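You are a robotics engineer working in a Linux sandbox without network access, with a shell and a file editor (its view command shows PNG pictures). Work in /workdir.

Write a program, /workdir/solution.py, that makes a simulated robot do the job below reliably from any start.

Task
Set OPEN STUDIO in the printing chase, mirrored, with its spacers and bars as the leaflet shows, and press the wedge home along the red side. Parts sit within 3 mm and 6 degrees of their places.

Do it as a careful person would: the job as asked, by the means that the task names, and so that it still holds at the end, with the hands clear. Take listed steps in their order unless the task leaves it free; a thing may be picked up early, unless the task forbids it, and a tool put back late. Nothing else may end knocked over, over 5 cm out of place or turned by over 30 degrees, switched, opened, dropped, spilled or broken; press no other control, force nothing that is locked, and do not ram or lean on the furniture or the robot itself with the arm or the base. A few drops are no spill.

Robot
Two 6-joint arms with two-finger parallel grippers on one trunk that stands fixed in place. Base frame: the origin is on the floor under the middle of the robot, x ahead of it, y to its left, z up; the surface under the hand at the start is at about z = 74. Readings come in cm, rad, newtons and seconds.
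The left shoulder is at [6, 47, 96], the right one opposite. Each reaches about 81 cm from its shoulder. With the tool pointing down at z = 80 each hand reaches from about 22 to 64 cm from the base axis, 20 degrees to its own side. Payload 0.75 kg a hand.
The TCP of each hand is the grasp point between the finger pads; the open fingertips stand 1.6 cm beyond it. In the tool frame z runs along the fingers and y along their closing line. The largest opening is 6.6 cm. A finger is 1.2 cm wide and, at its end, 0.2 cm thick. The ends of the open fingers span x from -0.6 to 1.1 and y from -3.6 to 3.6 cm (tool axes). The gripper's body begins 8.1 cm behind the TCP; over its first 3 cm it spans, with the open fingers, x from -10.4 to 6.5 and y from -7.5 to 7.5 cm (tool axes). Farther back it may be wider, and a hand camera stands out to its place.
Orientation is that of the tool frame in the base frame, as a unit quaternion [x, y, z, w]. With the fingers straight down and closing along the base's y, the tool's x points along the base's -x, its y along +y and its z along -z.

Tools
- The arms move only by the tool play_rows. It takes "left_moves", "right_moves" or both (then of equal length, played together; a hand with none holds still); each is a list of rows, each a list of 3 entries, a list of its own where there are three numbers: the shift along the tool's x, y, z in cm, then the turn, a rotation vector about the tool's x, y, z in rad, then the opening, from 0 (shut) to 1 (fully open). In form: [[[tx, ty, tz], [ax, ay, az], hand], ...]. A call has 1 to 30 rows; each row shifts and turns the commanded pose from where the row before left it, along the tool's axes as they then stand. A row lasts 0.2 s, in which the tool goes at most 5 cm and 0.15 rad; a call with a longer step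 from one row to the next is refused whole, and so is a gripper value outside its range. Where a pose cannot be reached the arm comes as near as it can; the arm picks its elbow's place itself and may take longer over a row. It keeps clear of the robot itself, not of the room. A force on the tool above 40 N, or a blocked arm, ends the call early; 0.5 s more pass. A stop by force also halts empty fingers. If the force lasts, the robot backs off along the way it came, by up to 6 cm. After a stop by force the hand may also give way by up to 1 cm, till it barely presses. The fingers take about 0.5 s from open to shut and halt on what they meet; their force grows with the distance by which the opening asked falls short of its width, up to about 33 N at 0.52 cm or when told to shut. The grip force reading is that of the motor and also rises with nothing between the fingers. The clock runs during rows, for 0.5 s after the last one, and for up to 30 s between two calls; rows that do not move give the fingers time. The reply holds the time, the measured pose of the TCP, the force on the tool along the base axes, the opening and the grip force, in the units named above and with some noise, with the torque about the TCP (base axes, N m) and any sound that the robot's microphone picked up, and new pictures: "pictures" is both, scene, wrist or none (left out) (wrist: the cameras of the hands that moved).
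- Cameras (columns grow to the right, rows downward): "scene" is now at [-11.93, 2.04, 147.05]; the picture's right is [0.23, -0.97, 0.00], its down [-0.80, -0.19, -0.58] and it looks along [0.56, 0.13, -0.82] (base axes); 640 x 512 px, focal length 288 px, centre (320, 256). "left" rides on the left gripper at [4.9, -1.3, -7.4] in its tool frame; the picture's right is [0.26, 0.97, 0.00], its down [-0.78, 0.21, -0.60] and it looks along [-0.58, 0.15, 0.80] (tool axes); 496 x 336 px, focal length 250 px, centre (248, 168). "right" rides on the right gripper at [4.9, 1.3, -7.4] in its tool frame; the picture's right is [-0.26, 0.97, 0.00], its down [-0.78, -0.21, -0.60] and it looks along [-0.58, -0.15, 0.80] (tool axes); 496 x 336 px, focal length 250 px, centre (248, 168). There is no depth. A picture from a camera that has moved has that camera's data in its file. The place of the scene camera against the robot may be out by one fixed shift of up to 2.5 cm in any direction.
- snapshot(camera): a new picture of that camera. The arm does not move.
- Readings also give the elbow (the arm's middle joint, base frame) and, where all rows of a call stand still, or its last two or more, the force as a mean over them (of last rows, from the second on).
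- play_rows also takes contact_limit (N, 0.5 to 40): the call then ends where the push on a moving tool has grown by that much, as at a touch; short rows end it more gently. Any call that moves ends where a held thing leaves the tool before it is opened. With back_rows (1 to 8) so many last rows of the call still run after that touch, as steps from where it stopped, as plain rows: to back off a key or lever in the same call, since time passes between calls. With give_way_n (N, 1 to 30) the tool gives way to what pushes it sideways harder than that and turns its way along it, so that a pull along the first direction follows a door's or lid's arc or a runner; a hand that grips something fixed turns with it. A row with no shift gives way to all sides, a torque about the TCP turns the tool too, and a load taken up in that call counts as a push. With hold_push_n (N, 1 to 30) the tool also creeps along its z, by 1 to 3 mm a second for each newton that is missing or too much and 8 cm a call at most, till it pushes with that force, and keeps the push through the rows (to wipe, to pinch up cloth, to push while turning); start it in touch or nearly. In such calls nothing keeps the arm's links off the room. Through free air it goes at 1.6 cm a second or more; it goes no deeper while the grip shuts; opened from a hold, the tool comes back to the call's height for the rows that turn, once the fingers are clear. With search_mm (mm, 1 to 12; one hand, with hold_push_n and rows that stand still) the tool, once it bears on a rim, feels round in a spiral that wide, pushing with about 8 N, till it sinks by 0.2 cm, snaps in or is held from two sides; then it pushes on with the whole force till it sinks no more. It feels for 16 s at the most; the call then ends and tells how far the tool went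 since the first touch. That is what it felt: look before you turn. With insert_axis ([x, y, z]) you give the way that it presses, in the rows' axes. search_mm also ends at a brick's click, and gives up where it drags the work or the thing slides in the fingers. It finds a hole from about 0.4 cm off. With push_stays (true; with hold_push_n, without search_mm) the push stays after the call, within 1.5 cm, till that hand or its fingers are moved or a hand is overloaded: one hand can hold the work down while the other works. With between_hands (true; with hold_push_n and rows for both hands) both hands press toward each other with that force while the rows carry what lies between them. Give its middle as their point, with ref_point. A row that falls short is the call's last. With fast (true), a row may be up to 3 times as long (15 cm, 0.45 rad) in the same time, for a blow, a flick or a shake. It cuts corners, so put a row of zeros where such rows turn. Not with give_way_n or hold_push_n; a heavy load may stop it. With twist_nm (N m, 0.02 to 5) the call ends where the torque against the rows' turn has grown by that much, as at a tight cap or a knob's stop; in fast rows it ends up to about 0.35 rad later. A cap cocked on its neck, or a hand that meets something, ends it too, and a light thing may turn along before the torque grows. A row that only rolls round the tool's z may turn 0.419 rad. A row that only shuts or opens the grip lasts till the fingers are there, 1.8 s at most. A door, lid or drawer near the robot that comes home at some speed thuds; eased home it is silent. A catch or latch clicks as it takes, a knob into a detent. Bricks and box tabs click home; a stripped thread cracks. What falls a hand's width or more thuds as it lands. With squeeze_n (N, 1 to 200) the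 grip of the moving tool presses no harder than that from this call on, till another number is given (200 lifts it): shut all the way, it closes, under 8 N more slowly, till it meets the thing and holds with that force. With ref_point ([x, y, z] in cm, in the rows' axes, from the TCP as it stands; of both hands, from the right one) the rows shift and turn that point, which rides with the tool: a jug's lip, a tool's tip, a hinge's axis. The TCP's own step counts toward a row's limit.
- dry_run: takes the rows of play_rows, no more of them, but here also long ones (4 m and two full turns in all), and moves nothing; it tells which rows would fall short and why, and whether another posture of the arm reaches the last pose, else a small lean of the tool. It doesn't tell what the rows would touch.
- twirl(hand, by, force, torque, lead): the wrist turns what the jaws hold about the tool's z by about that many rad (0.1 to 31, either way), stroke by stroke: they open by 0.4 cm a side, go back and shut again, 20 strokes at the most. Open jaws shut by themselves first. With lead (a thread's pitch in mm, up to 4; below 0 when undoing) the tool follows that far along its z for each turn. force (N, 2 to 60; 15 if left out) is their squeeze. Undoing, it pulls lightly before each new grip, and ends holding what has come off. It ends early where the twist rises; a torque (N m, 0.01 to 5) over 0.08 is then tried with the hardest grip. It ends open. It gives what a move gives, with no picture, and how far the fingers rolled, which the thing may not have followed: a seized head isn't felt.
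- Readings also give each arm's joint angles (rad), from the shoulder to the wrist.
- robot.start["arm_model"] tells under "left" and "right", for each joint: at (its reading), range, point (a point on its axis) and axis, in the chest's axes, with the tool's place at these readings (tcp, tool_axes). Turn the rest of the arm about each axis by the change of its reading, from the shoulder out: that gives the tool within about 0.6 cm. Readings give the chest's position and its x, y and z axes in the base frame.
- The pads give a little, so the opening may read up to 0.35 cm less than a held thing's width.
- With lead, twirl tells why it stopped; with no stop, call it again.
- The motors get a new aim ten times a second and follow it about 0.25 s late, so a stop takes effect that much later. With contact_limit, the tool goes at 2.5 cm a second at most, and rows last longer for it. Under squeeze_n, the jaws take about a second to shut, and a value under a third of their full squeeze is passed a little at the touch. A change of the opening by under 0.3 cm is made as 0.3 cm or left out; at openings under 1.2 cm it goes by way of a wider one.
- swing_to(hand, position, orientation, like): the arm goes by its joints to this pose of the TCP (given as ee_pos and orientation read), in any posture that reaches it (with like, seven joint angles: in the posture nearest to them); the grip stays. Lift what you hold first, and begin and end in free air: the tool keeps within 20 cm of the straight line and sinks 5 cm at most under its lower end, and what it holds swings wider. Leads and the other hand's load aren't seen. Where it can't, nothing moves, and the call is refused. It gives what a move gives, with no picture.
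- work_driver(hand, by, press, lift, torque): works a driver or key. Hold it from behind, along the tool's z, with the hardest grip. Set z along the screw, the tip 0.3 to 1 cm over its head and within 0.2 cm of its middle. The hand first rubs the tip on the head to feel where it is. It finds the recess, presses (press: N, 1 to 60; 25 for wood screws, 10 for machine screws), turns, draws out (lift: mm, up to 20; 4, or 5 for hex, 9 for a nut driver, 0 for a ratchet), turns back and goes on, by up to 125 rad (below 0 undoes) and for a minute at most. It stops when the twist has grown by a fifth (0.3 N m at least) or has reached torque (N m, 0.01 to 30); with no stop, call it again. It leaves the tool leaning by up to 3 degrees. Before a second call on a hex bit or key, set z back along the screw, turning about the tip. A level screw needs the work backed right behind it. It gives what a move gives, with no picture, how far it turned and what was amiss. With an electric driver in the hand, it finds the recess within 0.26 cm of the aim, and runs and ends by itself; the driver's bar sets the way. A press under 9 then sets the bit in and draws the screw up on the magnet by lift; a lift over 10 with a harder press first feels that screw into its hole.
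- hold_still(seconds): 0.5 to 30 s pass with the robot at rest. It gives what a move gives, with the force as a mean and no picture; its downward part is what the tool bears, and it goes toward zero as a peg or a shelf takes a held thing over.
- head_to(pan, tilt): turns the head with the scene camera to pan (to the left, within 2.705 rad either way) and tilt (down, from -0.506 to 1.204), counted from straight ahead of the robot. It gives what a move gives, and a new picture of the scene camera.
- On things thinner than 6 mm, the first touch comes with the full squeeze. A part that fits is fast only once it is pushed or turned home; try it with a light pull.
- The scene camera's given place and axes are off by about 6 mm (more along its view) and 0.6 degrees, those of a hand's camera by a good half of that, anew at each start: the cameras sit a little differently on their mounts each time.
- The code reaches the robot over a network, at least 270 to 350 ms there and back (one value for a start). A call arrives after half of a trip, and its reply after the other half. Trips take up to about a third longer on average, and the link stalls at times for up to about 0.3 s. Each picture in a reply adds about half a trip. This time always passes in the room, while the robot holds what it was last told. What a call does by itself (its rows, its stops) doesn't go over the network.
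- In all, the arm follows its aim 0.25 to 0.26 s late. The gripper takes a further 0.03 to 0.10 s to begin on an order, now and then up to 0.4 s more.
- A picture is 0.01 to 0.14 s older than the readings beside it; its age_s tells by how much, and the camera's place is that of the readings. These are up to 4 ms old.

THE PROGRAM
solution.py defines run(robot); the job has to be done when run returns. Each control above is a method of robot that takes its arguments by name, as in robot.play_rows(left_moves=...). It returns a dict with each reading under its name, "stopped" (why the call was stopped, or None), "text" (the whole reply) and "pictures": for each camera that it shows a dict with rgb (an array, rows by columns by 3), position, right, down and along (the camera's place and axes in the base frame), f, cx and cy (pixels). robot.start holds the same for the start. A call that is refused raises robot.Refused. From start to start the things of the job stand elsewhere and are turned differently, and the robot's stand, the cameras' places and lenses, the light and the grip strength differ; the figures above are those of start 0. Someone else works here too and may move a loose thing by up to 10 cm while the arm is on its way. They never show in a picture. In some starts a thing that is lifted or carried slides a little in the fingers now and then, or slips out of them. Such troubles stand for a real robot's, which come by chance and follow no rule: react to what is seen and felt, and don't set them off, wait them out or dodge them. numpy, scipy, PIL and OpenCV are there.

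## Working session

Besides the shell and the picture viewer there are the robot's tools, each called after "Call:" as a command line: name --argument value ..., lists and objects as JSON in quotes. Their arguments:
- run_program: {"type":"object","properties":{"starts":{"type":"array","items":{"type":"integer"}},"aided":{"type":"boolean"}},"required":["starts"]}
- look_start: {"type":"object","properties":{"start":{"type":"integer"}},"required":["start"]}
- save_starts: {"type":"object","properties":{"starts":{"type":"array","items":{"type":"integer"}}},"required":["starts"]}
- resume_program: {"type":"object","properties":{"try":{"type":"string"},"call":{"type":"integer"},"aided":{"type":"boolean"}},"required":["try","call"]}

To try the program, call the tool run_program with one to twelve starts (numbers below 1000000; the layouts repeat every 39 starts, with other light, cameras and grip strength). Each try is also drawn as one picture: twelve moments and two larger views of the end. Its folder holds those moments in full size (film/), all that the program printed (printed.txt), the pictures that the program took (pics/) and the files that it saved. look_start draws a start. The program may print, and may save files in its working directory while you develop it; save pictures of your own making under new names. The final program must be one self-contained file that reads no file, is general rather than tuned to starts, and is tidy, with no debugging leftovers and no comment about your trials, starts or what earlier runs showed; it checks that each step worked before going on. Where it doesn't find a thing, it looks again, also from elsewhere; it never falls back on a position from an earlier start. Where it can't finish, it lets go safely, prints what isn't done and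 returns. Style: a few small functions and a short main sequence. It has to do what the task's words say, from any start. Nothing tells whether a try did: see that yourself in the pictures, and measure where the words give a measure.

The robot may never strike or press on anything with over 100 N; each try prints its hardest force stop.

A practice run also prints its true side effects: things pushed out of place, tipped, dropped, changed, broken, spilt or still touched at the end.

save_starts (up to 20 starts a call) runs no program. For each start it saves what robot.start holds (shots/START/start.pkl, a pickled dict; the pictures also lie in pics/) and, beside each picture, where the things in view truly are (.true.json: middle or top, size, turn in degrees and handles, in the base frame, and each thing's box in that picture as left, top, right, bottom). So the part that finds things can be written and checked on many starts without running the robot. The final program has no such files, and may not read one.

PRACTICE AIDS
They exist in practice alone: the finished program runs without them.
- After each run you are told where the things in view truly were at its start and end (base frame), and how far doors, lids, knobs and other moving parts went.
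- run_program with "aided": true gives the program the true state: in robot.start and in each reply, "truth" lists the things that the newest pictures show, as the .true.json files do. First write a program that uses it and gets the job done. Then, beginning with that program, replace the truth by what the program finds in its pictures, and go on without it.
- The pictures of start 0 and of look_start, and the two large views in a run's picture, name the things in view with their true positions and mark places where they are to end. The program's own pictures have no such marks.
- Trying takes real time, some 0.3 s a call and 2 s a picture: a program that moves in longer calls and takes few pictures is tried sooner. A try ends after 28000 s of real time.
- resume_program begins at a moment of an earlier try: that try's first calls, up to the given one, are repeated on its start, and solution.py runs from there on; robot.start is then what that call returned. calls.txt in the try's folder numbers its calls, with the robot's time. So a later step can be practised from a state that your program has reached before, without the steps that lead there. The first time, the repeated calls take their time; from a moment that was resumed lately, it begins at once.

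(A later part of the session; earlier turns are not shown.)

```bash
cd /workdir && cat src/p7_plan.py src/p8_work.py
```

```text
# ---------------------------------------------------------------- planning grips and moves

GRIP_DEPTH = {"spacer": 0.7, "bar": 0.8, "wedge": 0.9}      # of the fingertips under the top; letters: 0.85
HOVER = 3.5                                                 # height over a grip from which a hand looks at it
NEVER = 1000                                                # the cost of what cannot be done
BY_COST, FIRST = operator.attrgetter("cost"), operator.itemgetter(0)


@dataclass
class Move:
    hand: Hand
    grip: np.ndarray        # pose of the hand in the thing's frame
    width: float
    opening: float
    target: np.ndarray      # where the thing is let go
    cost: float


def upright_frame(pose, closing):
    """Axes of a thing renamed so that z points up and y is its given closing axis."""
    up = np.abs(pose[2, :3]).argmax()
    frame, y, z = np.eye(4), np.eye(3)[closing], np.eye(3)[up] * np.sign(pose[2, up])
    frame[:3, :3] = np.c_[np.cross(y, z), y, z]
    return frame


def grip_choices(kind, pose, square=False):
    """Poses of the hand in the frame of a thing that lies as given, with the width and cost of each.

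    Square grips close exactly along the thing's y and lean little; the others also serve at the edge of reach.
    """
    shape, choices = SHAPES[kind], []
    for closing in (1,) if square else range(3):
        if closing == np.abs(pose[2, :3]).argmax() or shape.half[closing] > 2:
            continue
        frame = upright_frame(pose, closing)
        length, width, top = shape.half @ np.abs(frame[:3, :3])
        offsets = np.linspace(-1, 1, 5) * 4.5 if length > 4 else np.linspace(-1, 1, 3) * max(length - 0.7, 0.2)
        pitches, rolls, skews = range(-8, 9), np.arctan(np.linspace(-0.33, 0.33, 5) / width), (-0.25, 0, 0.25)
        offset, pitch, roll, skew, flip = (grid(offsets, range(-4, 5), (0,), (0,), (0, np.pi)) if square
                                           else grid(offsets, pitches, rolls, skews, (0, np.pi))).T
        tips = shift(np.outer(offset, X) + Z * max(top - GRIP_DEPTH.get(kind, 0.85), 0.7 - top))
        tools = turn(Z, skew) @ turn(Y, pitch * rad(7.5)) @ turn(X, roll) @ turn(Z, flip) @ DOWN
        costs = 0.05 * pitch ** 2 + 12 * np.abs(roll) * width + 10 * np.abs(skew) + 0.6 * np.abs(offset) / offsets[-1]
        choices.append((frame @ tips @ tools @ shift(-TIP_MIDDLE, 0, -TIP), np.full(len(costs), 2 * width), costs))
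    return [np.concatenate(column) for column in zip(*choices)]


def reach_cost(hand, poses):
    """Nothing for poses well within an arm's reach, more near its limits, and NEVER beyond them."""
    joints = hand.joints_for(poses)
    slack = np.minimum(joints - JOINT_MIN, JOINT_MAX - joints).min(-1)
    return np.where(slack > 0.02, 1.5 * np.maximum(1 - slack / 0.25, 0), NEVER)


def approach(pose, grip, heights):
    """Poses of the hand at heights over a grip, along the thing's own upward axis."""
    return pose @ shift(np.outer(heights, upright_frame(pose, 0)[:3, 2])) @ grip


def way_in(hand, thing, grip, width):
    """The cost of how tightly the fingers pass to a grip, and the opening with which they do so best."""
    poses, ways = approach(thing.pose, grip, (0, 1, 2, HOVER)), []
    for opening in width + np.array([1.7, 1.1, 0.7]):
        ways.append((hand.clearance(poses, hand_balls(opening)).min(), opening))
        if not -0.5 < ways[-1][0] < 0.55:
            break
    gap, opening = max(ways)
    return 8 * max(0.6 - gap, 0) if gap > 0.15 else NEVER, opening


def lift_needed(hand, thing, pose, width):
    """How far over its seat a thing must be let go for the fingers to clear the chase and what is in it."""
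    lifts = np.arange(0.1, 1.0, 0.05)
    poses = shift(np.outer(lifts, Z)) @ pose
    clear = np.all([hand.clearance(poses, hand_balls(width + more), [thing]) > gap
                    for more, gap in ((0.3, 0.1), (0.7, 0.15))], 0)
    return lifts[clear.argmax()] if clear.any() else NEVER


def cheapest(world, thing, choices, ending, least=0):
    """The cheapest move by one of the grips; ending(hand, grip, width) gives the cost and place of its release."""
    grips, widths, costs = choices
    options = [(cost, hand, grip, width) for hand in world.hands
               for cost, grip, width in zip(costs + reach_cost(hand, thing.pose @ grips), grips, widths)]
    best = Move(None, None, 0, 0, None, NEVER)
    for cost, hand, grip, width in sorted(options, key=lambda option: option[0]):
        if cost + least >= best.cost:
            break
        tightness, opening = way_in(hand, thing, grip, width)
        if cost + tightness + least < best.cost:
            release, target = ending(hand, grip, width)
            best = min(best, Move(hand, grip, width, opening, target, cost + tightness + release), key=BY_COST)
    return best


def seats_for(kind, seat):
    return [target for target in seat @ SHAPES[kind].alike if target[2, 2] > 0]


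def plan_seating(world, thing, seat):
    """The best single move that takes a thing to its seat in the chase."""
    def ending(hand, grip, width):
        cost, target = min(((2 * reach_cost(hand, target @ grip), target) for target in seats_for(thing.kind, seat)),
                           key=FIRST)
        return cost + (3 * lift_needed(hand, thing, target @ grip, width) if cost < NEVER else 0), target
    if not thing.upright:
        return Move(None, None, 0, 0, None, NEVER)
    return cheapest(world, thing, grip_choices(thing.kind, thing.pose, square=True), ending)


def free_spots(world, thing, orientation):
    """Poses in which a thing can be put down on the bare table, well clear of the others and of the chase's way."""
    shape, home = thing.shape, world.home[:3, 3]
    places = grid(np.arange(max(home[0] - 22, 25), home[0] + 4, 3.5), home[1] + np.arange(-30, 31, 3.5), (TABLE,))
    poses = (shift(places + Z * shape.height(orientation))[:, None] @ turn(Z, rad(np.arange(0, 360, 45)))
             @ orientation).reshape(-1, 4, 4)
    points = apply(poses, grid(np.linspace(-1, 1, 2 + int(shape.half[0])), (-1, 1), (-1, 1)) * shape.half)
    solids = Solids(world.placed(thing) + [(SHAPES["chase"], work_place(world))])
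    gaps = np.array([solids.distance(outline * (1, 1, 0) + (TABLE + 0.4) * Z).min() for outline in points])
    return poses[(gaps > 2.8) & (points[..., 0].min(1) > home[0] - 24.5)]


def work_place(world):
    """Where the chase is filled: drawn toward the robot, so that the hands reach it upright."""
    return shift(-np.clip(world.home[0, 3] - 33, 0, 17) * X) @ world.home


def seating_costs(world, kind, poses, seat):
    """Cost of the move to its seat for a thing in each of these poses, going by reach alone."""
    poses = poses @ SHAPES[kind].alike[(poses[0] @ SHAPES[kind].alike)[:, 2, 2].argmax()]
    best = 40 - 15 * poses[:, 2, 2] + 0.2 * norm(poses[:, :2, 3] - seat[:2, 3], axis=1)
    for hand, target in itertools.product(world.hands, seats_for(kind, seat) * int(poses[0, 2, 2] > 0.9)):
        grips, _, costs = grip_choices(kind, poses[0], square=True)
        costs = costs + 2 * reach_cost(hand, target @ grips)
        for k in np.argsort(costs)[:6]:
            best = np.minimum(best, costs[k] + reach_cost(hand, poses @ grips[k]))
    return best


def plan_staging(world, thing, seat):
    """The best move that puts a thing down where, and turned as, it is easier to take to its seat.

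    A thing on its side is rolled nearly a quarter turn between a grip and a release that lean opposite ways.
    """
    level = shift(-thing.position) @ levelled(thing.pose)
    rolled = thing.shape.radius < 4 and not thing.upright
    spins = [0 * Z] + [axis for axis in np.r_[np.eye(3), -np.eye(3)] if rolled and abs(level[2, :3] @ axis) < 0.5]
    targets, later = [], []
    for spin in spins:
        spots = free_spots(world, thing, level @ turn(spin, np.pi / 2))
        targets += list(spots @ turn(spin, -0.2))
        later += list(seating_costs(world, thing.kind, spots, seat)) if len(spots) else []
    if not targets:
        raise Trouble("no free place on the table")
    targets = np.array(targets)
    targets[:, 2, 3] = TABLE + thing.shape.height(targets) + 0.1
    later = later + 0.03 * norm(targets[:, :3, 3] - thing.position, axis=1)

    def ending(hand, grip, width):
        costs = np.where((targets @ grip)[:, 2, 2] < -0.62, later, NEVER)
        near = np.argsort(costs)[:300]
        costs = costs[near] + reach_cost(hand, targets[near] @ grip)
        for k in np.argsort(costs)[:5]:
            poses = shift(np.outer((0, HOVER), Z)) @ targets[near[k]] @ grip
            if hand.clearance(poses, hand_balls(width + 1), [thing]).min() > 0.15:
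                return costs[k], targets[near[k]]
        return NEVER, None
    return cheapest(world, thing, grip_choices(thing.kind, thing.pose), ending, later.min() + 0.5)


def layout():
    """Kind and pose in the chase of each part, in the order of setting: each row from the right."""
    parts, far = [], INNER[1]
    for row in (("spacer", *"OPEN", "spacer"), ("bar",), tuple("STUDIO"), ("bar",), ("wedge",)):
        right = INNER[0] - 0.15 * (len(row) == 1)
        for kind in row:
            half = SHAPES[kind].half
            parts.append((kind, shift(right - half[0], far - half[1], FLOOR + half[2])))
            right -= 2 * half[0]
        far -= 2 * half[1]
    return parts


# ---------------------------------------------------------------- picking up and putting down

PRESS = 0.25                # how far a part is sent beyond what it is to touch
BAR_GAP = 0.95              # room for a finger between a bar that is let go and its row


def pick(move, thing, squeeze=200):
    """Look at a thing from just over its grip, then take it."""
    hand, world = move.hand, move.hand.world
    hand.opening = OPENING
    for _ in range(2):
        planned = thing.pose
        hand.travel(approach(thing.pose, move.grip, [HOVER])[0])
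        hand.see()
        if thing.seen < world.count or thing not in world.things:
            thing.misses = max(thing.misses, 1)
            raise Trouble(f"the {thing.kind} is not where it was")
        change = twist_between(planned, thing.pose)
        if norm(change[3:]) > 0.4 or not hand.reaches(thing.pose @ move.grip):
            raise Trouble(f"the {thing.kind} lies otherwise than it seemed")
        if norm(change[:3]) < 1:
            break
    tightness, hand.opening = way_in(hand, thing, move.grip, move.width)
    if tightness >= NEVER:
        raise Trouble(f"no room for the fingers beside the {thing.kind}")
    for target in approach(thing.pose, move.grip, (1.5, 0)):
        hand.line(target)
        hand.settle(target, 0.12)
    hand.take(thing, move.width, squeeze)


def check_load(hand):
    """Take a picture and make sure that the thing is still in the fingers."""
    hand.see()
    if abs(hand.width - hand.held_width) > 0.4 or hand.held.seen < hand.world.count:
        raise Trouble(f"the {hand.held.kind} does not sit in the fingers as it should")


def put_down(hand, target):
    """Carry the held thing to a pose on the table, let go and look at it."""
    thing, planned = hand.held, hand.grasp
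    hand.travel(shift(HOVER * Z) @ target @ inv(planned))
    hand.see()
    pose = target @ inv(hand.grasp)
    if not (hand.reaches(pose) and hand.clearance(pose[None], hand_balls(OPENING))[0] > 0):
        pose = target @ inv(planned)
        pose[2, 3] += TABLE + 0.1 + thing.shape.height(pose @ hand.grasp) - (pose @ hand.grasp)[2, 3]
    hand.line(shift(0.6 * Z) @ pose)
    hand.line(pose, learn=False)
    hand.release(1.0)
    hand.rise(HOVER)
    hand.opening = OPENING
    hand.rise(2)
    hand.see()


def stow(hand):
    """Put the held thing down on the nearest free place, the way up that suits the grip."""
    thing = hand.held
    level = levelled(DOWN @ hand.grasp)
    spots = free_spots(hand.world, thing, shift(-level[:3, 3]) @ level)
    spots[:, 2, 3] += 0.1
    poses = spots @ inv(hand.grasp)
    costs = reach_cost(hand, poses) + 0.05 * norm(spots[:, :3, 3] - thing.position, axis=1)
    for k in np.argsort(costs)[:(costs < NEVER).sum()]:
        if hand.clearance(poses[k][None], hand_balls(round(hand.held_width + 1.2, 1)))[0] > 0.1:
            return put_down(hand, spots[k])
    raise Trouble(f"no free place for the {thing.kind}")


def restage(world, thing, seat):
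    """Move a thing to where it is easier to take to its seat."""
    if thing.kind == "wedge" and not thing.upright:
        return hand_over(world, thing)
    move = plan_staging(world, thing, seat)
    note("!stage", thing, thing.pose, move.hand, move.cost, move.target)
    if move.cost >= NEVER:
        raise Trouble(f"no grip for the {thing.kind}")
    move.hand.make_way()
    pick(move, thing)
    move.hand.rise(HOVER)
    put_down(move.hand, move.target)


def gauge(world, spacer):
    """Feel how wide a spacer is, for it looks the same when it lies on its side."""
    grips, widths, costs = grip_choices(spacer.kind, spacer.pose)
    move = cheapest(world, spacer, (grips, widths, costs + NEVER * (widths > 2)), lambda *_: (0, None))
    if move.cost > 4:
        return False
    move.hand.make_way()
    pick(move, spacer, squeeze=10)
    note("!gauge", spacer, move.hand.width, move.width)
    wide = move.hand.width > 1.71
    if wide != (move.width > 1.75):
        spacer.pose = spacer.pose @ turn(Y, np.pi / 2)
    move.hand.release(1)
    move.hand.rise(HOVER)
    spacer.gauged = True
    return True


def hand_over(world, wedge):
    raise Trouble("no handover yet")


# ---------------------------------------------------------------- pushing with the fingertips

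def reach_in(world, path, opening, facing=UPRIGHT):
    """Start the fingertips on a path in the chase's frame; gives the hand and its poses from the third on."""
    pitch, flip = grid(range(-4, 5), (0, np.pi)).T
    tools = facing @ turn(Y, pitch * rad(7.5)) @ turn(Z, flip) @ DOWN @ shift(-TIP_MIDDLE, 0, -TIP)
    chase, ways = world.chase, []
    inside = [thing for thing in world.things if thing.placed] + [chase]
    for hand, (tool, lean) in itertools.product(world.hands, zip(tools, pitch)):
        poses = chase.pose @ path @ tool
        cost = reach_cost(hand, poses).max() + 0.05 * lean ** 2 - 0.5 * hand.out
        ways.append((cost + NEVER * (hand.clearance(poses, hand_balls(opening), inside).min() < 0.1), hand, tool))
    cost, hand, tool = min(ways, key=FIRST)
    if cost > NEVER / 2:
        raise Trouble("no hand can push there")
    hand.make_way()
    hand.opening = OPENING
    hand.travel(chase.pose @ path[0] @ tool)
    hand.see()
    if not world.shown("chase"):
        raise Trouble("the chase is not where it was")
    poses = world.chase.pose @ path @ tool
    hand.opening = opening
    hand.line(poses[1])
    hand.settle(poses[1])
    return hand, poses[2:]


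def move_chase(world, goal):
    """Draw the chase nearer from inside its red wall, or push it away from outside, with two fingertips."""
    start = world.chase.pose
    motion, away = inv(start) @ goal, goal[0, 3] > start[0, 3]
    contact = shift(0, -INNER[1] - 1.9, 0.6 - RIM) if away else shift(0, 0.7 - INNER[1], FLOOR + 0.55)
    before = contact @ shift(0, -0.9 if away else 0.9, 0)
    path = [shift(5 * Z) @ before, shift(1.6 * Z) @ before, before, motion @ contact, motion @ before]
    hand, (down, end, back) = reach_in(world, np.array(path), OPENING, turn(Z, np.pi / 2))
    hand.line(down)
    hand.shove(end)
    hand.line(back, learn=False)
    world.slide_chase(goal, 0.7)
    hand.rise(5)


def see_chase(world, hands=None):
    """Look at the chase where it should be, or else search for it."""
    place = world.chase.position
    hand, picture = look(world, place, 22, (-0.3, 0, 1), hands)
    if not (picture and world.shown("chase")):
        find_chase(world, hand or world.hands[0], place)


def bring_chase(world, goal):
    """Move the chase to a goal, first taking the parts out of its way."""
    for _ in range(12):
        try:
            see_chase(world)
            off = twist_between(world.chase.pose, goal)
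            note("!chase", world.chase.pose, goal)
            if norm(off[:2]) < 2.2 and abs(off[5]) < 0.2:
                return
            lane = Solids([(SHAPES["chase"], nudged(world.chase.pose, off * share)) for share in (0.5, 1)])
            blocking = [thing for thing in world.things if thing.kind in LETTERS + PARTS and not thing.placed
                        and lane.distance(apply(thing.pose, thing.shape.corners)).min() < 1.5]
            if blocking:
                restage(world, blocking[0], goal @ dict(layout())[blocking[0].kind])
            else:
                move_chase(world, goal)
        except Trouble as trouble:
            recover(world, trouble)
    raise Trouble("the chase cannot be moved")


# ---------------------------------------------------------------- setting the parts

def seat_of(kind, slot):
    """Where in the chase a part is let go."""
    return slot @ shift(0, {"bar": -BAR_GAP, "wedge": -0.15}.get(kind, 0), 0)


def way_to_seat(world, hand, thing, seat, lift):
    """Poses in the chase's frame that bring a part down beside its seat and then up against its neighbours."""
    half, (x, y, _) = thing.shape.half, seat[:3, 3]
    if half[0] > 4:         # a long part goes in one end first
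        end = shift(half[0] * hand.side, 0, -half[2])
        tilted, side = seat @ end @ turn(Y, 0.09 * hand.side) @ inv(end), hand.side * X
        return [shift(-0.3 * side + 2.7 * Z) @ tilted, shift(-0.3 * side + 0.5 * Z) @ tilted,
                shift((0.15 + PRESS) * side + 0.5 * Z) @ tilted, shift(0.2 * side + lift * Z) @ seat]
    corners = np.vstack([[(INNER[0], y, 0)]] + [apply(inv(world.chase.pose) @ other.pose, other.shape.corners)
                                                for other in world.things if other.placed])
    left = min(corners[np.abs(corners[:, 1] - y) < 2.4, 0].min() - half[0] - x, 0) - 0.42
    steps = [(left, -0.45, 2.7), (left, -0.45, lift + 0.1), (PRESS, PRESS, lift)]
    if x - half[0] < 1 - INNER[0]:      # the last of a row meets its neighbour while still over the rim
        steps[1:2] = (left, -0.45, 1.65), (PRESS, -0.45, 1.55), (PRESS, -0.45, lift)
    return list(shift(steps) @ seat)


def seat_part(world, thing, move, seat):
    """Take a part to its seat, pack it against its neighbours and let go."""
    hand, turned = move.hand, inv(world.chase.pose @ seat) @ move.target
    hand.make_way()
    pick(move, thing)
    hand.rise(HOVER)
    for _ in range(3):
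        hover = world.chase.pose @ way_to_seat(world, hand, thing, seat, 0)[0] @ turned @ inv(hand.grasp)
        if norm(twist_between(hand.pose, hover) * (1, 1, 1, 8, 8, 8)) < 0.8:
            break
        hand.travel(hover)
        check_load(hand)
        if not world.shown("chase"):
            raise Trouble("the chase is not where it was")
    to_hand = turned @ inv(hand.grasp)
    lift = lift_needed(hand, thing, world.chase.pose @ seat @ to_hand, move.width)
    poses = world.chase.pose @ np.array(way_to_seat(world, hand, thing, seat, lift)) @ to_hand
    if lift >= NEVER or not hand.reaches(poses).all():
        raise Trouble(f"the {thing.kind} cannot be set with this grip")
    for pose in poses[:2]:
        hand.line(pose)
        note("settled", hand.settle(pose))
    for pose in poses[2:]:
        hand.line(pose, stride=0.4, learn=False)
        note("pushed", lift, inv(world.chase.pose) @ hand.pose @ inv(to_hand), hand.reply[hand.name + "_wrist_force"])
    hand.release(0.5)
    world.slide_chase(world.chase.pose, 0.1)
    thing.placed = True
    hand.rise(2)
    hand.opening = OPENING
    hand.rise(4)
    hand.see()


def misfit(world, thing, slot):
    """Shift and turn of a part from its slot, in the chase's frame."""
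    twists = [twist_between(slot, inv(world.chase.pose) @ pose) for pose in thing.pose @ thing.shape.alike]
    return min(twists, key=lambda twist: norm(twist[3:]))


def push_bar(world, bar, slot):
    """Push a bar up against its row with the back of one finger."""
    off = misfit(world, bar, slot)
    home = slot[1, 3] - bar.shape.half[1]
    start = max(home + off[1] - 0.7, 0.27 - INNER[1])
    path = [(0, y - 2, FLOOR + z) for y, z in ((start, 5), (start, 2.2), (start, 0.7), (home - 0.64 + 2 * PRESS, 0.7),
                                               (home - 1, 0.8))]
    hand, poses = reach_in(world, shift(path), 4.0)
    for pose in poses:
        hand.line(pose, stride=0.4, learn=False)
    world.reset(bar, world.chase.pose @ slot, TUMBLED * 0.6)
    world.slide_chase(world.chase.pose, 0.2)
    hand.rise(5)
    hand.opening = OPENING
    hand.rise(2)
    hand.see()


def set_part(world, kind, slot):
    """Get a part of this kind into its slot, however often that takes."""
    seat, staged = seat_of(kind, slot), 0
    for _ in range(10):
        try:
            loose = [thing for thing in world.all(kind) if not thing.placed]
            if not any(thing.sure for thing in loose):
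                search(world, [kind], loose[0].position if loose else world.home[:3, 3])
                continue
            moves = [(plan_seating(world, thing, world.chase.pose @ seat), thing) for thing in loose if thing.sure]
            move, thing = min(moves, key=lambda pair: pair[0].cost)
            if kind == "spacer" and not thing.gauged and gauge(world, thing):
                continue
            if move.cost > (NEVER - 1 if staged else 6) or (kind == "spacer" and not thing.gauged):
                restage(world, thing, world.chase.pose @ seat)
                staged += 1
                continue
            seat_part(world, thing, move, seat)
            note("!set", thing, move.hand, move.cost, misfit(world, thing, slot), thing.seen == world.count, true_misfit(kind, slot))
            if kind == "bar":
                push_bar(world, thing, slot)
                note("!pushed", thing, misfit(world, thing, slot), thing.seen == world.count, true_misfit(kind, slot))
            return
        except Trouble as trouble:
            recover(world, trouble)
    raise Trouble(f"the {kind} could not be set")


def recover(world, trouble):
    """Get the hands free and empty after a step that went wrong."""
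    note("!trouble", trouble)
    for hand in world.hands:
        if hand.held and hand.width < hand.held_width - 0.4:
            thing = hand.held
            hand.release(1)
            thing.misses = 1
        if hand.out and hand.pose[2, 3] < TABLE + 7:
            hand.rise(4)
        if hand.held:
            stow(hand)


def run(robot):
    world = World(robot)
    for hand in world.hands:
        hand.study(robot.start["pictures"][hand.name])
    survey(world)
    bring_chase(world, work_place(world))
    for kind, slot in layout():
        set_part(world, kind, slot)
    bring_chase(world, world.home)
    for hand in world.hands:
        hand.park()
```

```bash
cd /workdir && sed -n 278,360p src/p3_vision.py; sed -n 1,25p src/p4_world.py; cat src/dev.py; cat build.py
```

```text
def spot_letters(picture, centre, reach):
    """Likely upright letters, by the correlation of their faces with top views."""
    spots, layer = [], np.dstack([picture.image[..., 0], picture.colours["dark"] * picture.clear, picture.clear])
    level = (*centre[:2], TABLE + MAT_HEIGHT / 2 + 2 * FACE)
    for frame, view in top_views(picture, layer, level, reach, PIXEL, rad(np.arange(0, 180, 10))):
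        dark, clear = (cv2.blur(view[..., k], (15, 21), anchor=(0, 0)) for k in (1, 2))
        shades, gate = view[..., 0].copy(), (dark > 0.08) & (dark < 0.8) & (clear > 0.85)
        for kind in LETTER_WIDTH:
            glyph = SHAPES[kind].glyph
            for flip in range(2 // len(SHAPES[kind].alike)):
                rating = cv2.matchTemplate(shades, np.rot90(glyph, 2 * flip).copy(), cv2.TM_CCOEFF_NORMED)
                for value, cell in peaks(rating * gate[:len(rating), :rating.shape[1]], 0.5):
                    middle = (cell + (np.array(glyph.shape[::-1]) - 1) / 2) * PIXEL
                    spots.append((value, kind, frame @ shift(*middle, -FACE) @ turn(Z, np.pi * flip)))
    return best_apart(spots, 1.8, 18)


def spot_boxes(picture, kind, rest, centre, reach):
    """Likely places of a box-like thing that rests in a given way, by the steps in its colour round its top."""
    shape, spots = SHAPES[kind], []
    half = np.abs(rest[:3, :3]) @ shape.half
    cell, colour = max(0.17, half[:2].max() / 24), "dark" if shape.glyph is not None else shape.colour
    a, b = np.round(half[:2] / cell).astype(int)
    level = (*centre[:2], TABLE + 2 * half[2] + (MAT_HEIGHT / 2 if shape.radius < 8 else 0))
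    layer = np.dstack([picture.colours[colour], picture.clear])
    layer = cv2.GaussianBlur(layer, (0, 0), max(0.3, 0.6 * cell * picture.focal / norm(picture.eye - level)))
    slack = np.ones((2 * int((0.35 if colour in LIT else 0.75) / cell) + 1,) * 2)
    for frame, view in top_views(picture, layer, level, reach, cell, rad(np.arange(0, 180, 5 if a + b > 24 else 10))):
        clear, rating = view[..., 1] > 0.9, 0
        for axis, window, offset in ((0, (2 * a - 1, 1), b), (1, (1, 2 * b - 1), a)):
            for sign in (1, -1):
                steps = np.where(clear, np.tanh(sign * np.gradient(view[..., 0], axis=axis) / 0.18), 0.2)
                rating += np.roll(cv2.dilate(cv2.blur(steps, window), slack), sign * offset, axis) / 4
        filling = cv2.blur(np.where(clear, view[..., 0], 0.25), (2 * a - 1, 2 * b - 1))
        rating = cv2.GaussianBlur(np.float32(rating * np.minimum(filling / 0.5, 1)), (0, 0), len(slack) / 3)
        spots += [(value, kind, frame @ shift(*(spot * cell), -half[2]) @ rest) for value, spot in peaks(rating, 0.25)]
    return best_apart(spots, 1.0, 3 if shape.radius > 8 else 6)


def spotting_spread(picture, shape, pose):
    """Covariance of a pose that comes from a top view: sure across the line of sight only."""
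    sight, spread = pose[:3, 3] - picture.eye, np.zeros((6, 6))
    loose = 0.3 if shape.colour == "grey" else 1
    spread[:3, :3] = np.diag([1, 1, loose ** 4]) * (0.1 + 0.045 * shape.radius) ** 2
    spread[:3, :3] += np.outer(sight, sight) * (0.025 * loose) ** 2
    angles = np.minimum(0.5 / np.maximum(np.roll(shape.half, 1), np.roll(shape.half, 2)), 0.2)
    squeeze = np.diag([loose, loose, 0.6]) @ pose[:3, :3] * angles
    spread[3:, 3:] = squeeze @ squeeze.T
    return spread


def readings(kind, pose):
    """The kinds and poses that a thing could be mistaken for."""
    shape = SHAPES[kind]
    if shape.glyph is not None and pose[2, 2] > 0.7:
        return [(other, pose @ flip) for other in LETTER_WIDTH
                for flip in (UPRIGHT, HALF_TURN)[:2 // len(SHAPES[other].alike)]]
    if kind == "wedge" and abs(pose[2, 2]) > 0.7:
        return [(kind, pose), (kind, pose @ turn(X, np.pi))]
    if kind in ("chase", "wedge") or shape.glyph is not None:
        return [(kind, pose), (kind, pose @ turn(np.eye(3)[np.abs(pose[2, :3]).argmax()], np.pi))]
    return [(kind, pose)]


def recognise(picture, kind, pose, others, search=True):
    """Fit the likeliest readings of a spot; gives the belief, kind and match of the best one."""
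    shape, results = SHAPES[kind], []
    spread = spotting_spread(picture, shape, pose)
    if search:
        pose = fit(picture, shape, pose, spread, others).pose
    choices = readings(kind, pose)
    if len(choices) > 2:
        choices.sort(key=lambda choice: -(glyph_likeness(picture, SHAPES[choice[0]], choice[1], others) or 0))
    for kind, pose in choices[:3]:
        match = fit(picture, SHAPES[kind], pose, spread, others, search=kind == "chase")
        results.append((belief(picture, SHAPES[kind], match, others), kind, match))
    return max(results, key=lambda result: result[0])


# ---------------------------------------------------------------- the world: arm errors and things in one filter

STOCK = dict.fromkeys(SHAPES, 1) | {"O": 2, "spacer": 2, "bar": 2}
SURE = 0.88                                                 # belief that leaves no doubt of what a thing is
SLOTS = 32                                                  # things that the filter has room for
BOARDS = ("letter board", "bar board")
FLAT_KINDS = ("chase", "leaflet", *BOARDS)
ARM_ERRORS = np.repeat([0.045, 0.01, 0.6, 0.01, 0.3, 0.012, 0.12, 0.005], [6, 4, 3, 3, 3, 3, 3, 3])
SLID = np.array([0.3, 0.3, 0.002, 0.0002, 0.0002, 0.05])    # deviations of a thing that was pushed on its base
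TUMBLED = np.array([0.4, 0.4, 0.3, 0.15, 0.15, 0.15])       # and of one that may have tipped as well


class Thing:
    def __init__(self, kind, pose, slot):
        self.kind, self.pose, self.slot = kind, pose, slot
        self.cells = slice(56 + 6 * slot, 62 + 6 * slot)
        self.flat = kind in FLAT_KINDS      # known to lie flat on what is under it
        self.seen = -1                      # number of the last picture that showed it
        self.misses = 0                     # pictures since then that should have shown it
        self.sightings = 0
        self.rating = 0                     # the best belief that a picture gave it
        self.detail = 0                     # pixels a cm in the best picture that told what it is
        self.held = self.placed = self.inspected = self.gauged = False
# ---- development harness
import pickle, time, traceback
np.set_printoptions(precision=2,suppress=True,linewidth=200)
LOG=[];DEV={'call':0,'truth':[],'world':None}
def fmt(a):
    if isinstance(a,Thing): return f'{a.kind}#{a.slot}'
    if isinstance(a,Hand): return a.name
    if isinstance(a,Match): return f'[s{a.score:.2f} n{a.count} {fmt(a.pose)}]'
    if isinstance(a,np.ndarray) and a.shape==(4,4): return f'({a[0,3]:.2f},{a[1,3]:.2f},{a[2,3]:.2f} y{np.degrees(heading(a)):.1f} t{np.degrees(np.arccos(np.clip(a[2,2],-1,1))):.1f})'
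    if isinstance(a,(float,np.floating)): return f'{a:.2f}'
    return str(a)
def note(*a):
    LOG.append(f"{DEV['call']:4d} "+' '.join(fmt(x) for x in a))
    if isinstance(a[0],str) and a[0].startswith('!'): print(LOG[-1])
def kind_of(t):
    n=t['name']
    if n.startswith('letter'): return n.split()[1].upper()
    if n=='furniture board': return 'bar board' if t['size'][0]<20 else 'letter board'
    return {'printing chase':'chase','metal spacer':'spacer','spacing bar':'bar','locking wedge':'wedge','forme leaflet':'leaflet'}.get(n,n)
class Recorder:
    def __init__(s,robot): s.robot,s.start,s.Refused,s.calls=robot,robot.start,robot.Refused,[];s.keep('start',{},robot.start)
    def keep(s,name,kw,r):
        c={k:v for k,v in r.items() if k!='pictures'};c['pictures']={n:{k:v for k,v in p.items() if k!='rgb'} for n,p in (r.get('pictures') or {}).items()}
        s.calls.append((name,kw,c));DEV['call']=len(s.calls)-1
        if r.get('pictures') and r.get('truth'): DEV['truth']=r['truth']
    def __getattr__(s,name):
        def f(**kw):
            r=getattr(s.robot,name)(**kw);s.keep(name,kw,r);return r
        return f
_run=globals().get('run')
def run(robot):
    rec=Recorder(robot);t=time.time()
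    try: _run(rec)
    except Exception: print(traceback.format_exc()[-1200:])
    finally:
        print(f'calls {len(rec.calls)} pics {sum(bool(c[2]["pictures"]) for c in rec.calls)} real {time.time()-t:.0f}s cpu {time.process_time():.0f}s clock {rec.calls[-1][2]["clock"]:.0f}')
        open('log.txt','w').write('\n'.join(LOG)+'\n');pickle.dump(rec.calls,open('rec.pkl','wb'));pickle.dump(SNAPS,open('snaps.pkl','wb'))
def all_truth(calls):
    T={}
    for c in calls:
        for t in c[2].get('truth') or []: T[(t['name'],tuple(t['centre']))]=t
    return list(T.values())
def compare(world,truth):
    """rigid-align estimates with truth"""
    pairs=[]
    for th in world.things:
        c=[t for t in truth if kind_of(t)==th.kind]
        if c: pairs.append((th,min(c,key=lambda t:norm(np.array(t['centre'])-th.position))))
    A=np.array([th.position for th,t in pairs if th.kind!='leaflet']);B=np.array([t['centre'] for th,t in pairs if th.kind!='leaflet'])
    w=np.ones(len(A))
    for _ in range(4):
        a,b=np.average(A,0,w),np.average(B,0,w);H=((A-a)[:,:2]*w[:,None]).T@(B-b)[:,:2];ang=np.arctan2(H[0,1]-H[1,0],H[0,0]+H[1,1])
        M=shift(b[0],b[1],0)@turn(Z,ang)@shift(-a[0],-a[1],0);w=1/(1+(norm(apply(M,A)-B,axis=1)/.3)**2)
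    out=[]
    for th,t in pairs:
        P=M@th.pose;e=P[:3,3]-t['centre'];per=180 if len(th.shape.alike)>1 else 360
        dy=(np.degrees(heading(P))-t['yaw']+per/2)%per-per/2;tilt=np.degrees(np.arccos(np.clip(P[2,2],-1,1)));tilt=min(tilt,180-tilt) if th.kind in('spacer','bar') else tilt
        dt=tilt-t['tilt'];dt=(dt+45)%90-45 if th.kind=='bar' else dt
        out.append((th,e,dy,dt))
    return M,out,[kind_of(t) for t in truth if not any(t is u for _,u in pairs)]
def compare_now(world,calls):
    truth=all_truth(calls)
    if not truth: return
    M,out,missing=compare(world,truth);print(fmt(M),'missing',missing,[k for k in FLAT_KINDS+('A','R') if not world.all(k)],'rms',np.round(np.sqrt(np.median([e**2 for _,e,_,_ in out],0)),2))
    for th,e,dy,dt in out:
        if norm(e)>.8 or (th.kind!='spacer' and (abs(dy)>6 or abs(dt)>8)) or th.misses: print('   ',fmt(th),np.round(e,2),f'{dy:.1f} {dt:.1f} flat{th.flat:d} m{th.misses} s{th.sightings} d{th.detail:.1f} r{th.rating:.2f}')
def true_misfit(kind,slot):
    T=DEV['truth'];c=[t for t in T if kind_of(t)=='chase'];P=[t for t in T if kind_of(t)==kind]
    if c: DEV['chase']=c[0]
    if not P or 'chase' not in DEV: return 'n/a'
    c=DEV['chase'];C=shift(*c['centre'])@turn(Z,rad(c['yaw']));t=min(P,key=lambda t:norm(apply(C,slot[:3,3])-t['centre']))
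    d=apply(inv(C),t['centre'])-slot[:3,3]
    return f"true({d[0]:.1f},{d[1]:.1f},{d[2]:.1f} y{(t['yaw']-c['yaw']+90)%180-90:.0f} t{t['tilt']}) ch{c['centre'][:2]}{c['yaw']:.0f}"
SNAPS=[]
_study=Hand.study
def study(s,data):
    before=[(t.kind,t.slot,t.pose.copy(),t.held,t.placed) for t in s.world.things];g=s.grasp if s.held else None;hp=s.pose
    p=_study(s,data)
    SNAPS.append(dict(call=DEV['call'],hand=s.name,hand_before=hp,hand_pose=s.pose,mount=s.mount,width=s.width,wood=s.wood,before=before,grasp_before=g,grasp=s.grasp if s.held else None,things=[(t.kind,t.slot,t.pose.copy(),t.held,t.placed) for t in s.world.things]))
    return p
Hand.study=study
"""python3 build.py final | python3 build.py dev [experiment.py]  -> solution.py"""
import sys,glob,re
def source(): return ''.join(open(f).read() for f in sorted(glob.glob('/workdir/src/p*.py')))
if __name__=='__main__':
    s=source()
    if sys.argv[1]=='final':
        s=''.join(l for l in s.splitlines(True) if not re.match(r'\s*note\(',l))
    else:
        s+='\n\n'+(open(sys.argv[2]).read() if len(sys.argv)>2 else '')+'\n\n'+open('/workdir/src/dev.py').read()
    compile(s,'solution.py','exec');open('/workdir/solution.py','w').write(s);print(len(s.splitlines()),'lines')
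```

View /workdir/start0/pics/000_scene.png

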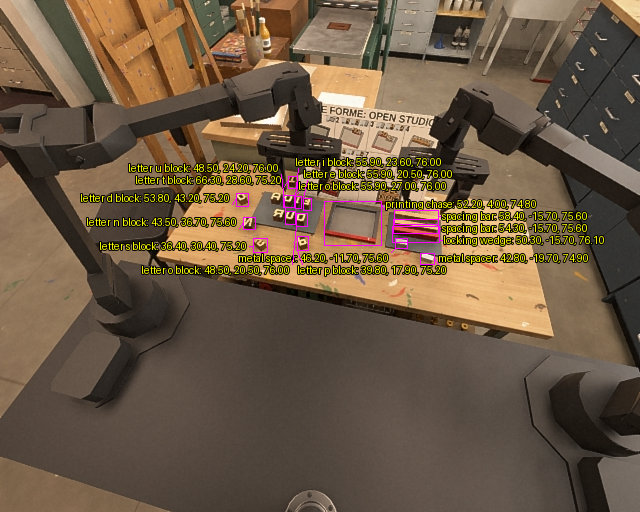

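```bash
cd /workdir && cat calls.py; grep -n '!' runs/017_start13/log.txt | cut -c1-220 | sed -n 1,40p; grep -n "cut short" runs/017_start13/log.txt | cut -c1-300
```

```text
"""calls.py run a b : compact list of calls"""
import sys,pickle,numpy as np
np.set_printoptions(precision=2,suppress=True,linewidth=200)
C=pickle.load(open(f'/workdir/runs/{sys.argv[1]}/rec.pkl','rb'))
for k in range(int(sys.argv[2]),min(int(sys.argv[3])+1,len(C))):
    n,kw,r=C[k];h='left' if 'left_moves' in kw else 'right';m=kw.get(h+'_moves',[])
    print(k,h[0],len(m),'sum',np.sum([x[0] for x in m],0),'op%.2f'%(m[-1][2]*6.6),'pos',np.array(r[h+'_ee_pos']),'F',np.array(r[h+'_wrist_force']),'w',r[h+'_width'],r[h+'_finger_force'],'PIC'*bool(r['pictures']),r['stopped'] or '',{a:b for a,b in r.items() if 'sound' in a or 'hear' in a or 'reach' in a} or '',{a:b for a,b in kw.items() if 'moves' not in a and a!='pictures'} or '')
201:  34 !chase (52.67,3.34,74.81 y-89.9 t0.2) (35.68,3.32,74.81 y-89.8 t0.2)
228:  48 !trouble the left arm was stopped: out of reach
314:  57 !chase (36.96,3.96,74.80 y-88.5 t0.0) (35.68,3.32,74.81 y-89.8 t0.2)
326:  65 !gauge spacer#20 1.74 1.80
354:  91 !set spacer#20 right 1.85 [-0.15 -0.13 -0.02  0.02 -0.01  0.01] True true(-0.1,-0.1,0.0 y0 t0) ch[36.5, 4.5]-88
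397: 120 !set O#5 left 0.50 [-0.11 -0.07  0.09  0.01  0.01  0.01] True true(-0.1,-0.1,0.1 y0 t0) ch[36.5, 4.5]-88
435: 144 !set P#14 left 0.62 [-0.15 -0.06  0.21  0.08 -0.02 -0.01] True true(-0.1,-0.1,0.1 y0 t0) ch[36.5, 4.5]-88
485: 161 !set E#3 left 0.77 [-0.18 -0.07  0.12  0.02  0.    0.  ] True true(-0.1,-0.0,0.1 y0 t0) ch[36.5, 4.5]-88
535: 183 !set N#11 left 0.30 [-0.18 -0.1   0.09  0.01  0.   -0.  ] True true(-0.0,-0.0,0.1 y0 t0) ch[36.5, 4.5]-88
545: 194 !gauge spacer#16 1.74 1.80
546: 196 !stage spacer#16 (46.67,-20.43,75.65 y0.0 t0.0) right 1.71 (30.68,-9.18,74.95 y90.0 t0.0)
606: 247 !set spacer#16 left 2.45 [-0.23 -0.06  0.05  0.09  0.05 -0.01] True true(-0.2,-0.0,0.0 y-1 t0) ch[36.5, 4.5]-88
639: 278 !set bar#18 right 3.80 [ 0.16 -1.19 -0.07 -0.01  0.01  0.01] True true(0.0,-1.1,0.0 y1 t0) ch[36.5, 4.5]-88
661: 289 !pushed bar#18 [ 0.12 -0.26 -0.07  0.01  0.02  0.03] True true(-0.0,-0.2,0.0 y1 t0) ch[36.5, 4.5]-88
689: 307 !trouble the left arm was stopped: stopped in row 12 (left hand): the force on the tool passed its limit at 40 N (the readings are from after the stop); the commanded pose is now the measured one
752: 334 !trouble the left arm was stopped: stopped in row 11 (left hand): the force on the tool passed its limit at 41 N (the readings are from after the stop); the commanded pose is now the measured one
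809: 359 !trouble the left arm was stopped: stopped in row 11 (left hand): the force on the tool passed its limit at 40 N (the readings are from after the stop); the commanded pose is now the measured one
870: 388 !trouble the left arm was stopped: stopped in row 11 (left hand): the force on the tool passed its limit at 40 N (the readings are from after the stop); the commanded pose is now the measured one
935: 425 !set S#13 left 1.85 [-0.75 -0.13  0.1   0.01  0.01  0.01] True true(-0.7,-0.1,0.1 y1 t0) ch[37.2, 2.9]-91
991: 456 !set T#7 left 3.86 [-1.27 -0.25  0.12  0.05 -0.26  0.02] True true(-1.6,-0.3,0.1 y1 t0) ch[37.3, 2.8]-91
1020: 476 !trouble the U cannot be set with this grip
1063: 497 !trouble the U cannot be set with this grip
1144: 533 !set U#10 left 2.75 [-2.36  2.06  0.24 -0.08 -0.21  0.04] True true(-8.8,-0.2,1.3 y12 t0) ch[38.4, -2.9]-99
1145: 533 !stage D#12 (49.70,42.49,75.15 y87.8 t0.0) left 0.46 (37.68,32.82,75.25 y-2.2 t0.0)
1179: 552 !stage D#12 (37.57,32.77,74.98 y-4.7 t9.7) left 0.01 (37.68,32.82,75.25 y-49.5 t0.0)
1201: 570 !stage D#12 (37.57,32.67,75.08 y-50.2 t0.5) left 0.01 (37.68,32.82,75.25 y39.8 t0.0)
1224: 589 !stage D#12 (37.51,32.67,75.01 y38.5 t8.3) left 0.06 (37.68,32.82,75.25 y-6.3 t0.0)
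1245: 606 !stage D#12 (37.65,32.82,75.18 y-6.6 t0.9) left 0.00 (37.68,32.82,75.25 y-51.6 t0.0)
1261: 625 !stage D#12 (37.21,32.57,74.97 y-52.7 t11.0) left 0.02 (37.68,32.82,75.25 y37.4 t0.0)
1282: 642 !stage D#12 (37.61,32.56,75.00 y36.4 t9.2) left 0.06 (37.68,32.82,75.25 y-8.4 t0.0)
1307: 656 !stage D#12 (37.40,32.48,75.12 y-9.4 t11.5) left 0.01 (37.68,32.82,75.25 y-54.1 t0.0)
1328: 675 !stage D#12 (37.55,32.71,75.10 y-54.6 t0.9) left 0.01 (37.68,32.82,75.25 y-144.6 t0.0)
1337: 693 !stage D#12 (37.44,32.90,75.07 y-146.2 t11.3) left 0.01 (37.68,32.82,75.25 y169.3 t0.0)
210:  47 cut short clock: 135.1
219:  48 cut short clock: 136.2
680: 307 cut short clock: 674.6
743: 334 cut short clock: 729.5
800: 359 cut short clock: 778.1
861: 388 cut short clock: 832.8
```

```bash
cd /workdir && python3 calls.py 017_start13 42 50 | cut -c1-330; echo; python3 calls.py 017_start13 302 308 | cut -c1-200; python3 calls.py 017_start13 282 289 | cut -c1-200
```

```text
42 l 2 sum [0.3  0.08 0.12] op6.60 pos [47.53  3.62 78.27] F [-0.7  0.9  0.1] w 6.6 0.0    
43 l 2 sum [0.18 0.12 0.22] op6.60 pos [47.49  3.56 78.24] F [1.1 0.5 0.8] w 6.6 0.1    
44 l 4 sum [1.13 0.08 1.94] op6.60 pos [47.45  3.7  76.44] F [ 0.7 -1.1  1.6] w 6.6 0.0    
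45 l 27 sum [15.97 -0.08 -8.02] op6.60 pos [31.72  4.86 76.73] F [12.3 -5.7 -4.5] w 6.6 0.1    
46 l 4 sum [ 2.22 -1.01 -0.71] op6.60 pos [30.75  4.38 77.04] F [11.6 -2.1  0.8] w 6.56 0.1    
47 l 4 sum [ 1.44 -0.62 -0.14] op6.60 pos [30.54  4.29 77.13] F [11.1  0.1  2.1] w 6.56 0.0   {'left hand out of reach, approached as far as the arm can': "row 2 (row 2: the arm would meet the robot's body; short by 0.4 cm and 0.0 rad)"} 
48 l 3 sum [ 0.76 -0.69  0.64] op6.60 pos [30.45  4.24 77.15] F [12.2  1.7  2.5] w 6.56 0.1   {'left hand out of reach, approached as far as the arm can': "row 1 (row 1: the arm would meet the robot's body; short by 0.4 cm and 0.017 rad)"} 
49 l 5 sum [-2.11 -0.42 -4.14] op6.60 pos [26.81  2.81 80.36] F [-0.2 -1.  -4.1] w 6.6 0.0    
50 l 18 sum [-13.22 -14.35  -0.21] op6.60 pos [44.52  1.87 87.07] F [-5.9  5.8  1.1] w 6.6 0.0    

302 l 4 sum [0.08 0.16 2.04] op0.00 pos [35.2  12.86 78.68] F [-5.3  5.8 11.4] w 3.28 33.1    
303 l 2 sum [-0.61  0.18  0.46] op0.00 pos [35.28 12.78 78.67] F [-3.1  2.9 13.3] w 3.28 33.2    
304 l 2 sum [-0.18  0.1   0.26] op0.00 pos [35.29 12.78 78.6 ] F [-3.   3.7 16.9] w 3.28 33.1    
305 l 2 sum [ 0.08 -0.02 -0.33] op0.00 pos [35.29 12.81 78.59] F [ 0.5 -0.1 14.9] w 3.28 32.8    
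306 l 2 sum [-0.26  0.16  0.56] op0.00 pos [35.3  12.78 78.57] F [-4.   4.9 18.4] w 3.28 32.9    
307 l 30 sum [11.79 -0.47  1.82] op0.00 pos [36.   11.35 77.72] F [ 5.3 -5.6  0.1] w 3.32 32.9  stopped in row 12 (left hand): the force on the tool passed its limit at 40 N (the readings are from aft
308 l 5 sum [ 0.74 -0.32 -4.83] op0.00 pos [35.72 11.83 81.57] F [-0.7  0.2 -3.4] w 3.32 32.8    
282 r 2 sum [ 0.44 -0.18 -0.62] op4.00 pos [33.72  3.45 78.39] F [2.1 3.4 0. ] w 4.0 0.0    
283 r 2 sum [-0.06  0.03  0.06] op4.00 pos [33.76  3.39 78.29] F [ 2.9  5.6 -1.2] w 4.0 0.0    
284 r 5 sum [-0.25 -0.07  1.94] op4.00 pos [33.74  3.35 76.84] F [-4.6 -5.8  3.8] w 3.98 0.0    
285 r 6 sum [-0.1   2.18 -0.11] op4.00 pos [34.77  3.75 77.09] F [ -9.2 -11.7   7.6] w 3.92 0.0    
286 r 3 sum [ 0.6  -1.26 -1.16] op4.00 pos [34.58  3.45 76.79] F [ 5.6  9.4 -3.8] w 4.0 0.0    
287 r 6 sum [ 1.33  0.25 -5.05] op4.00 pos [34.5   3.28 81.58] F [-0.4  0.6 -4. ] w 4.0 0.0    
288 r 3 sum [ 0.38 -0.15 -1.86] op6.60 pos [34.62  3.2  83.49] F [ 0.   0.4 -3.7] w 6.6 0.0    
289 r 1 sum [0 0 0] op6.60 pos [34.63  3.21 83.53] F [ 1.   0.6 -3.7] w 6.6 0.1 PIC   
```

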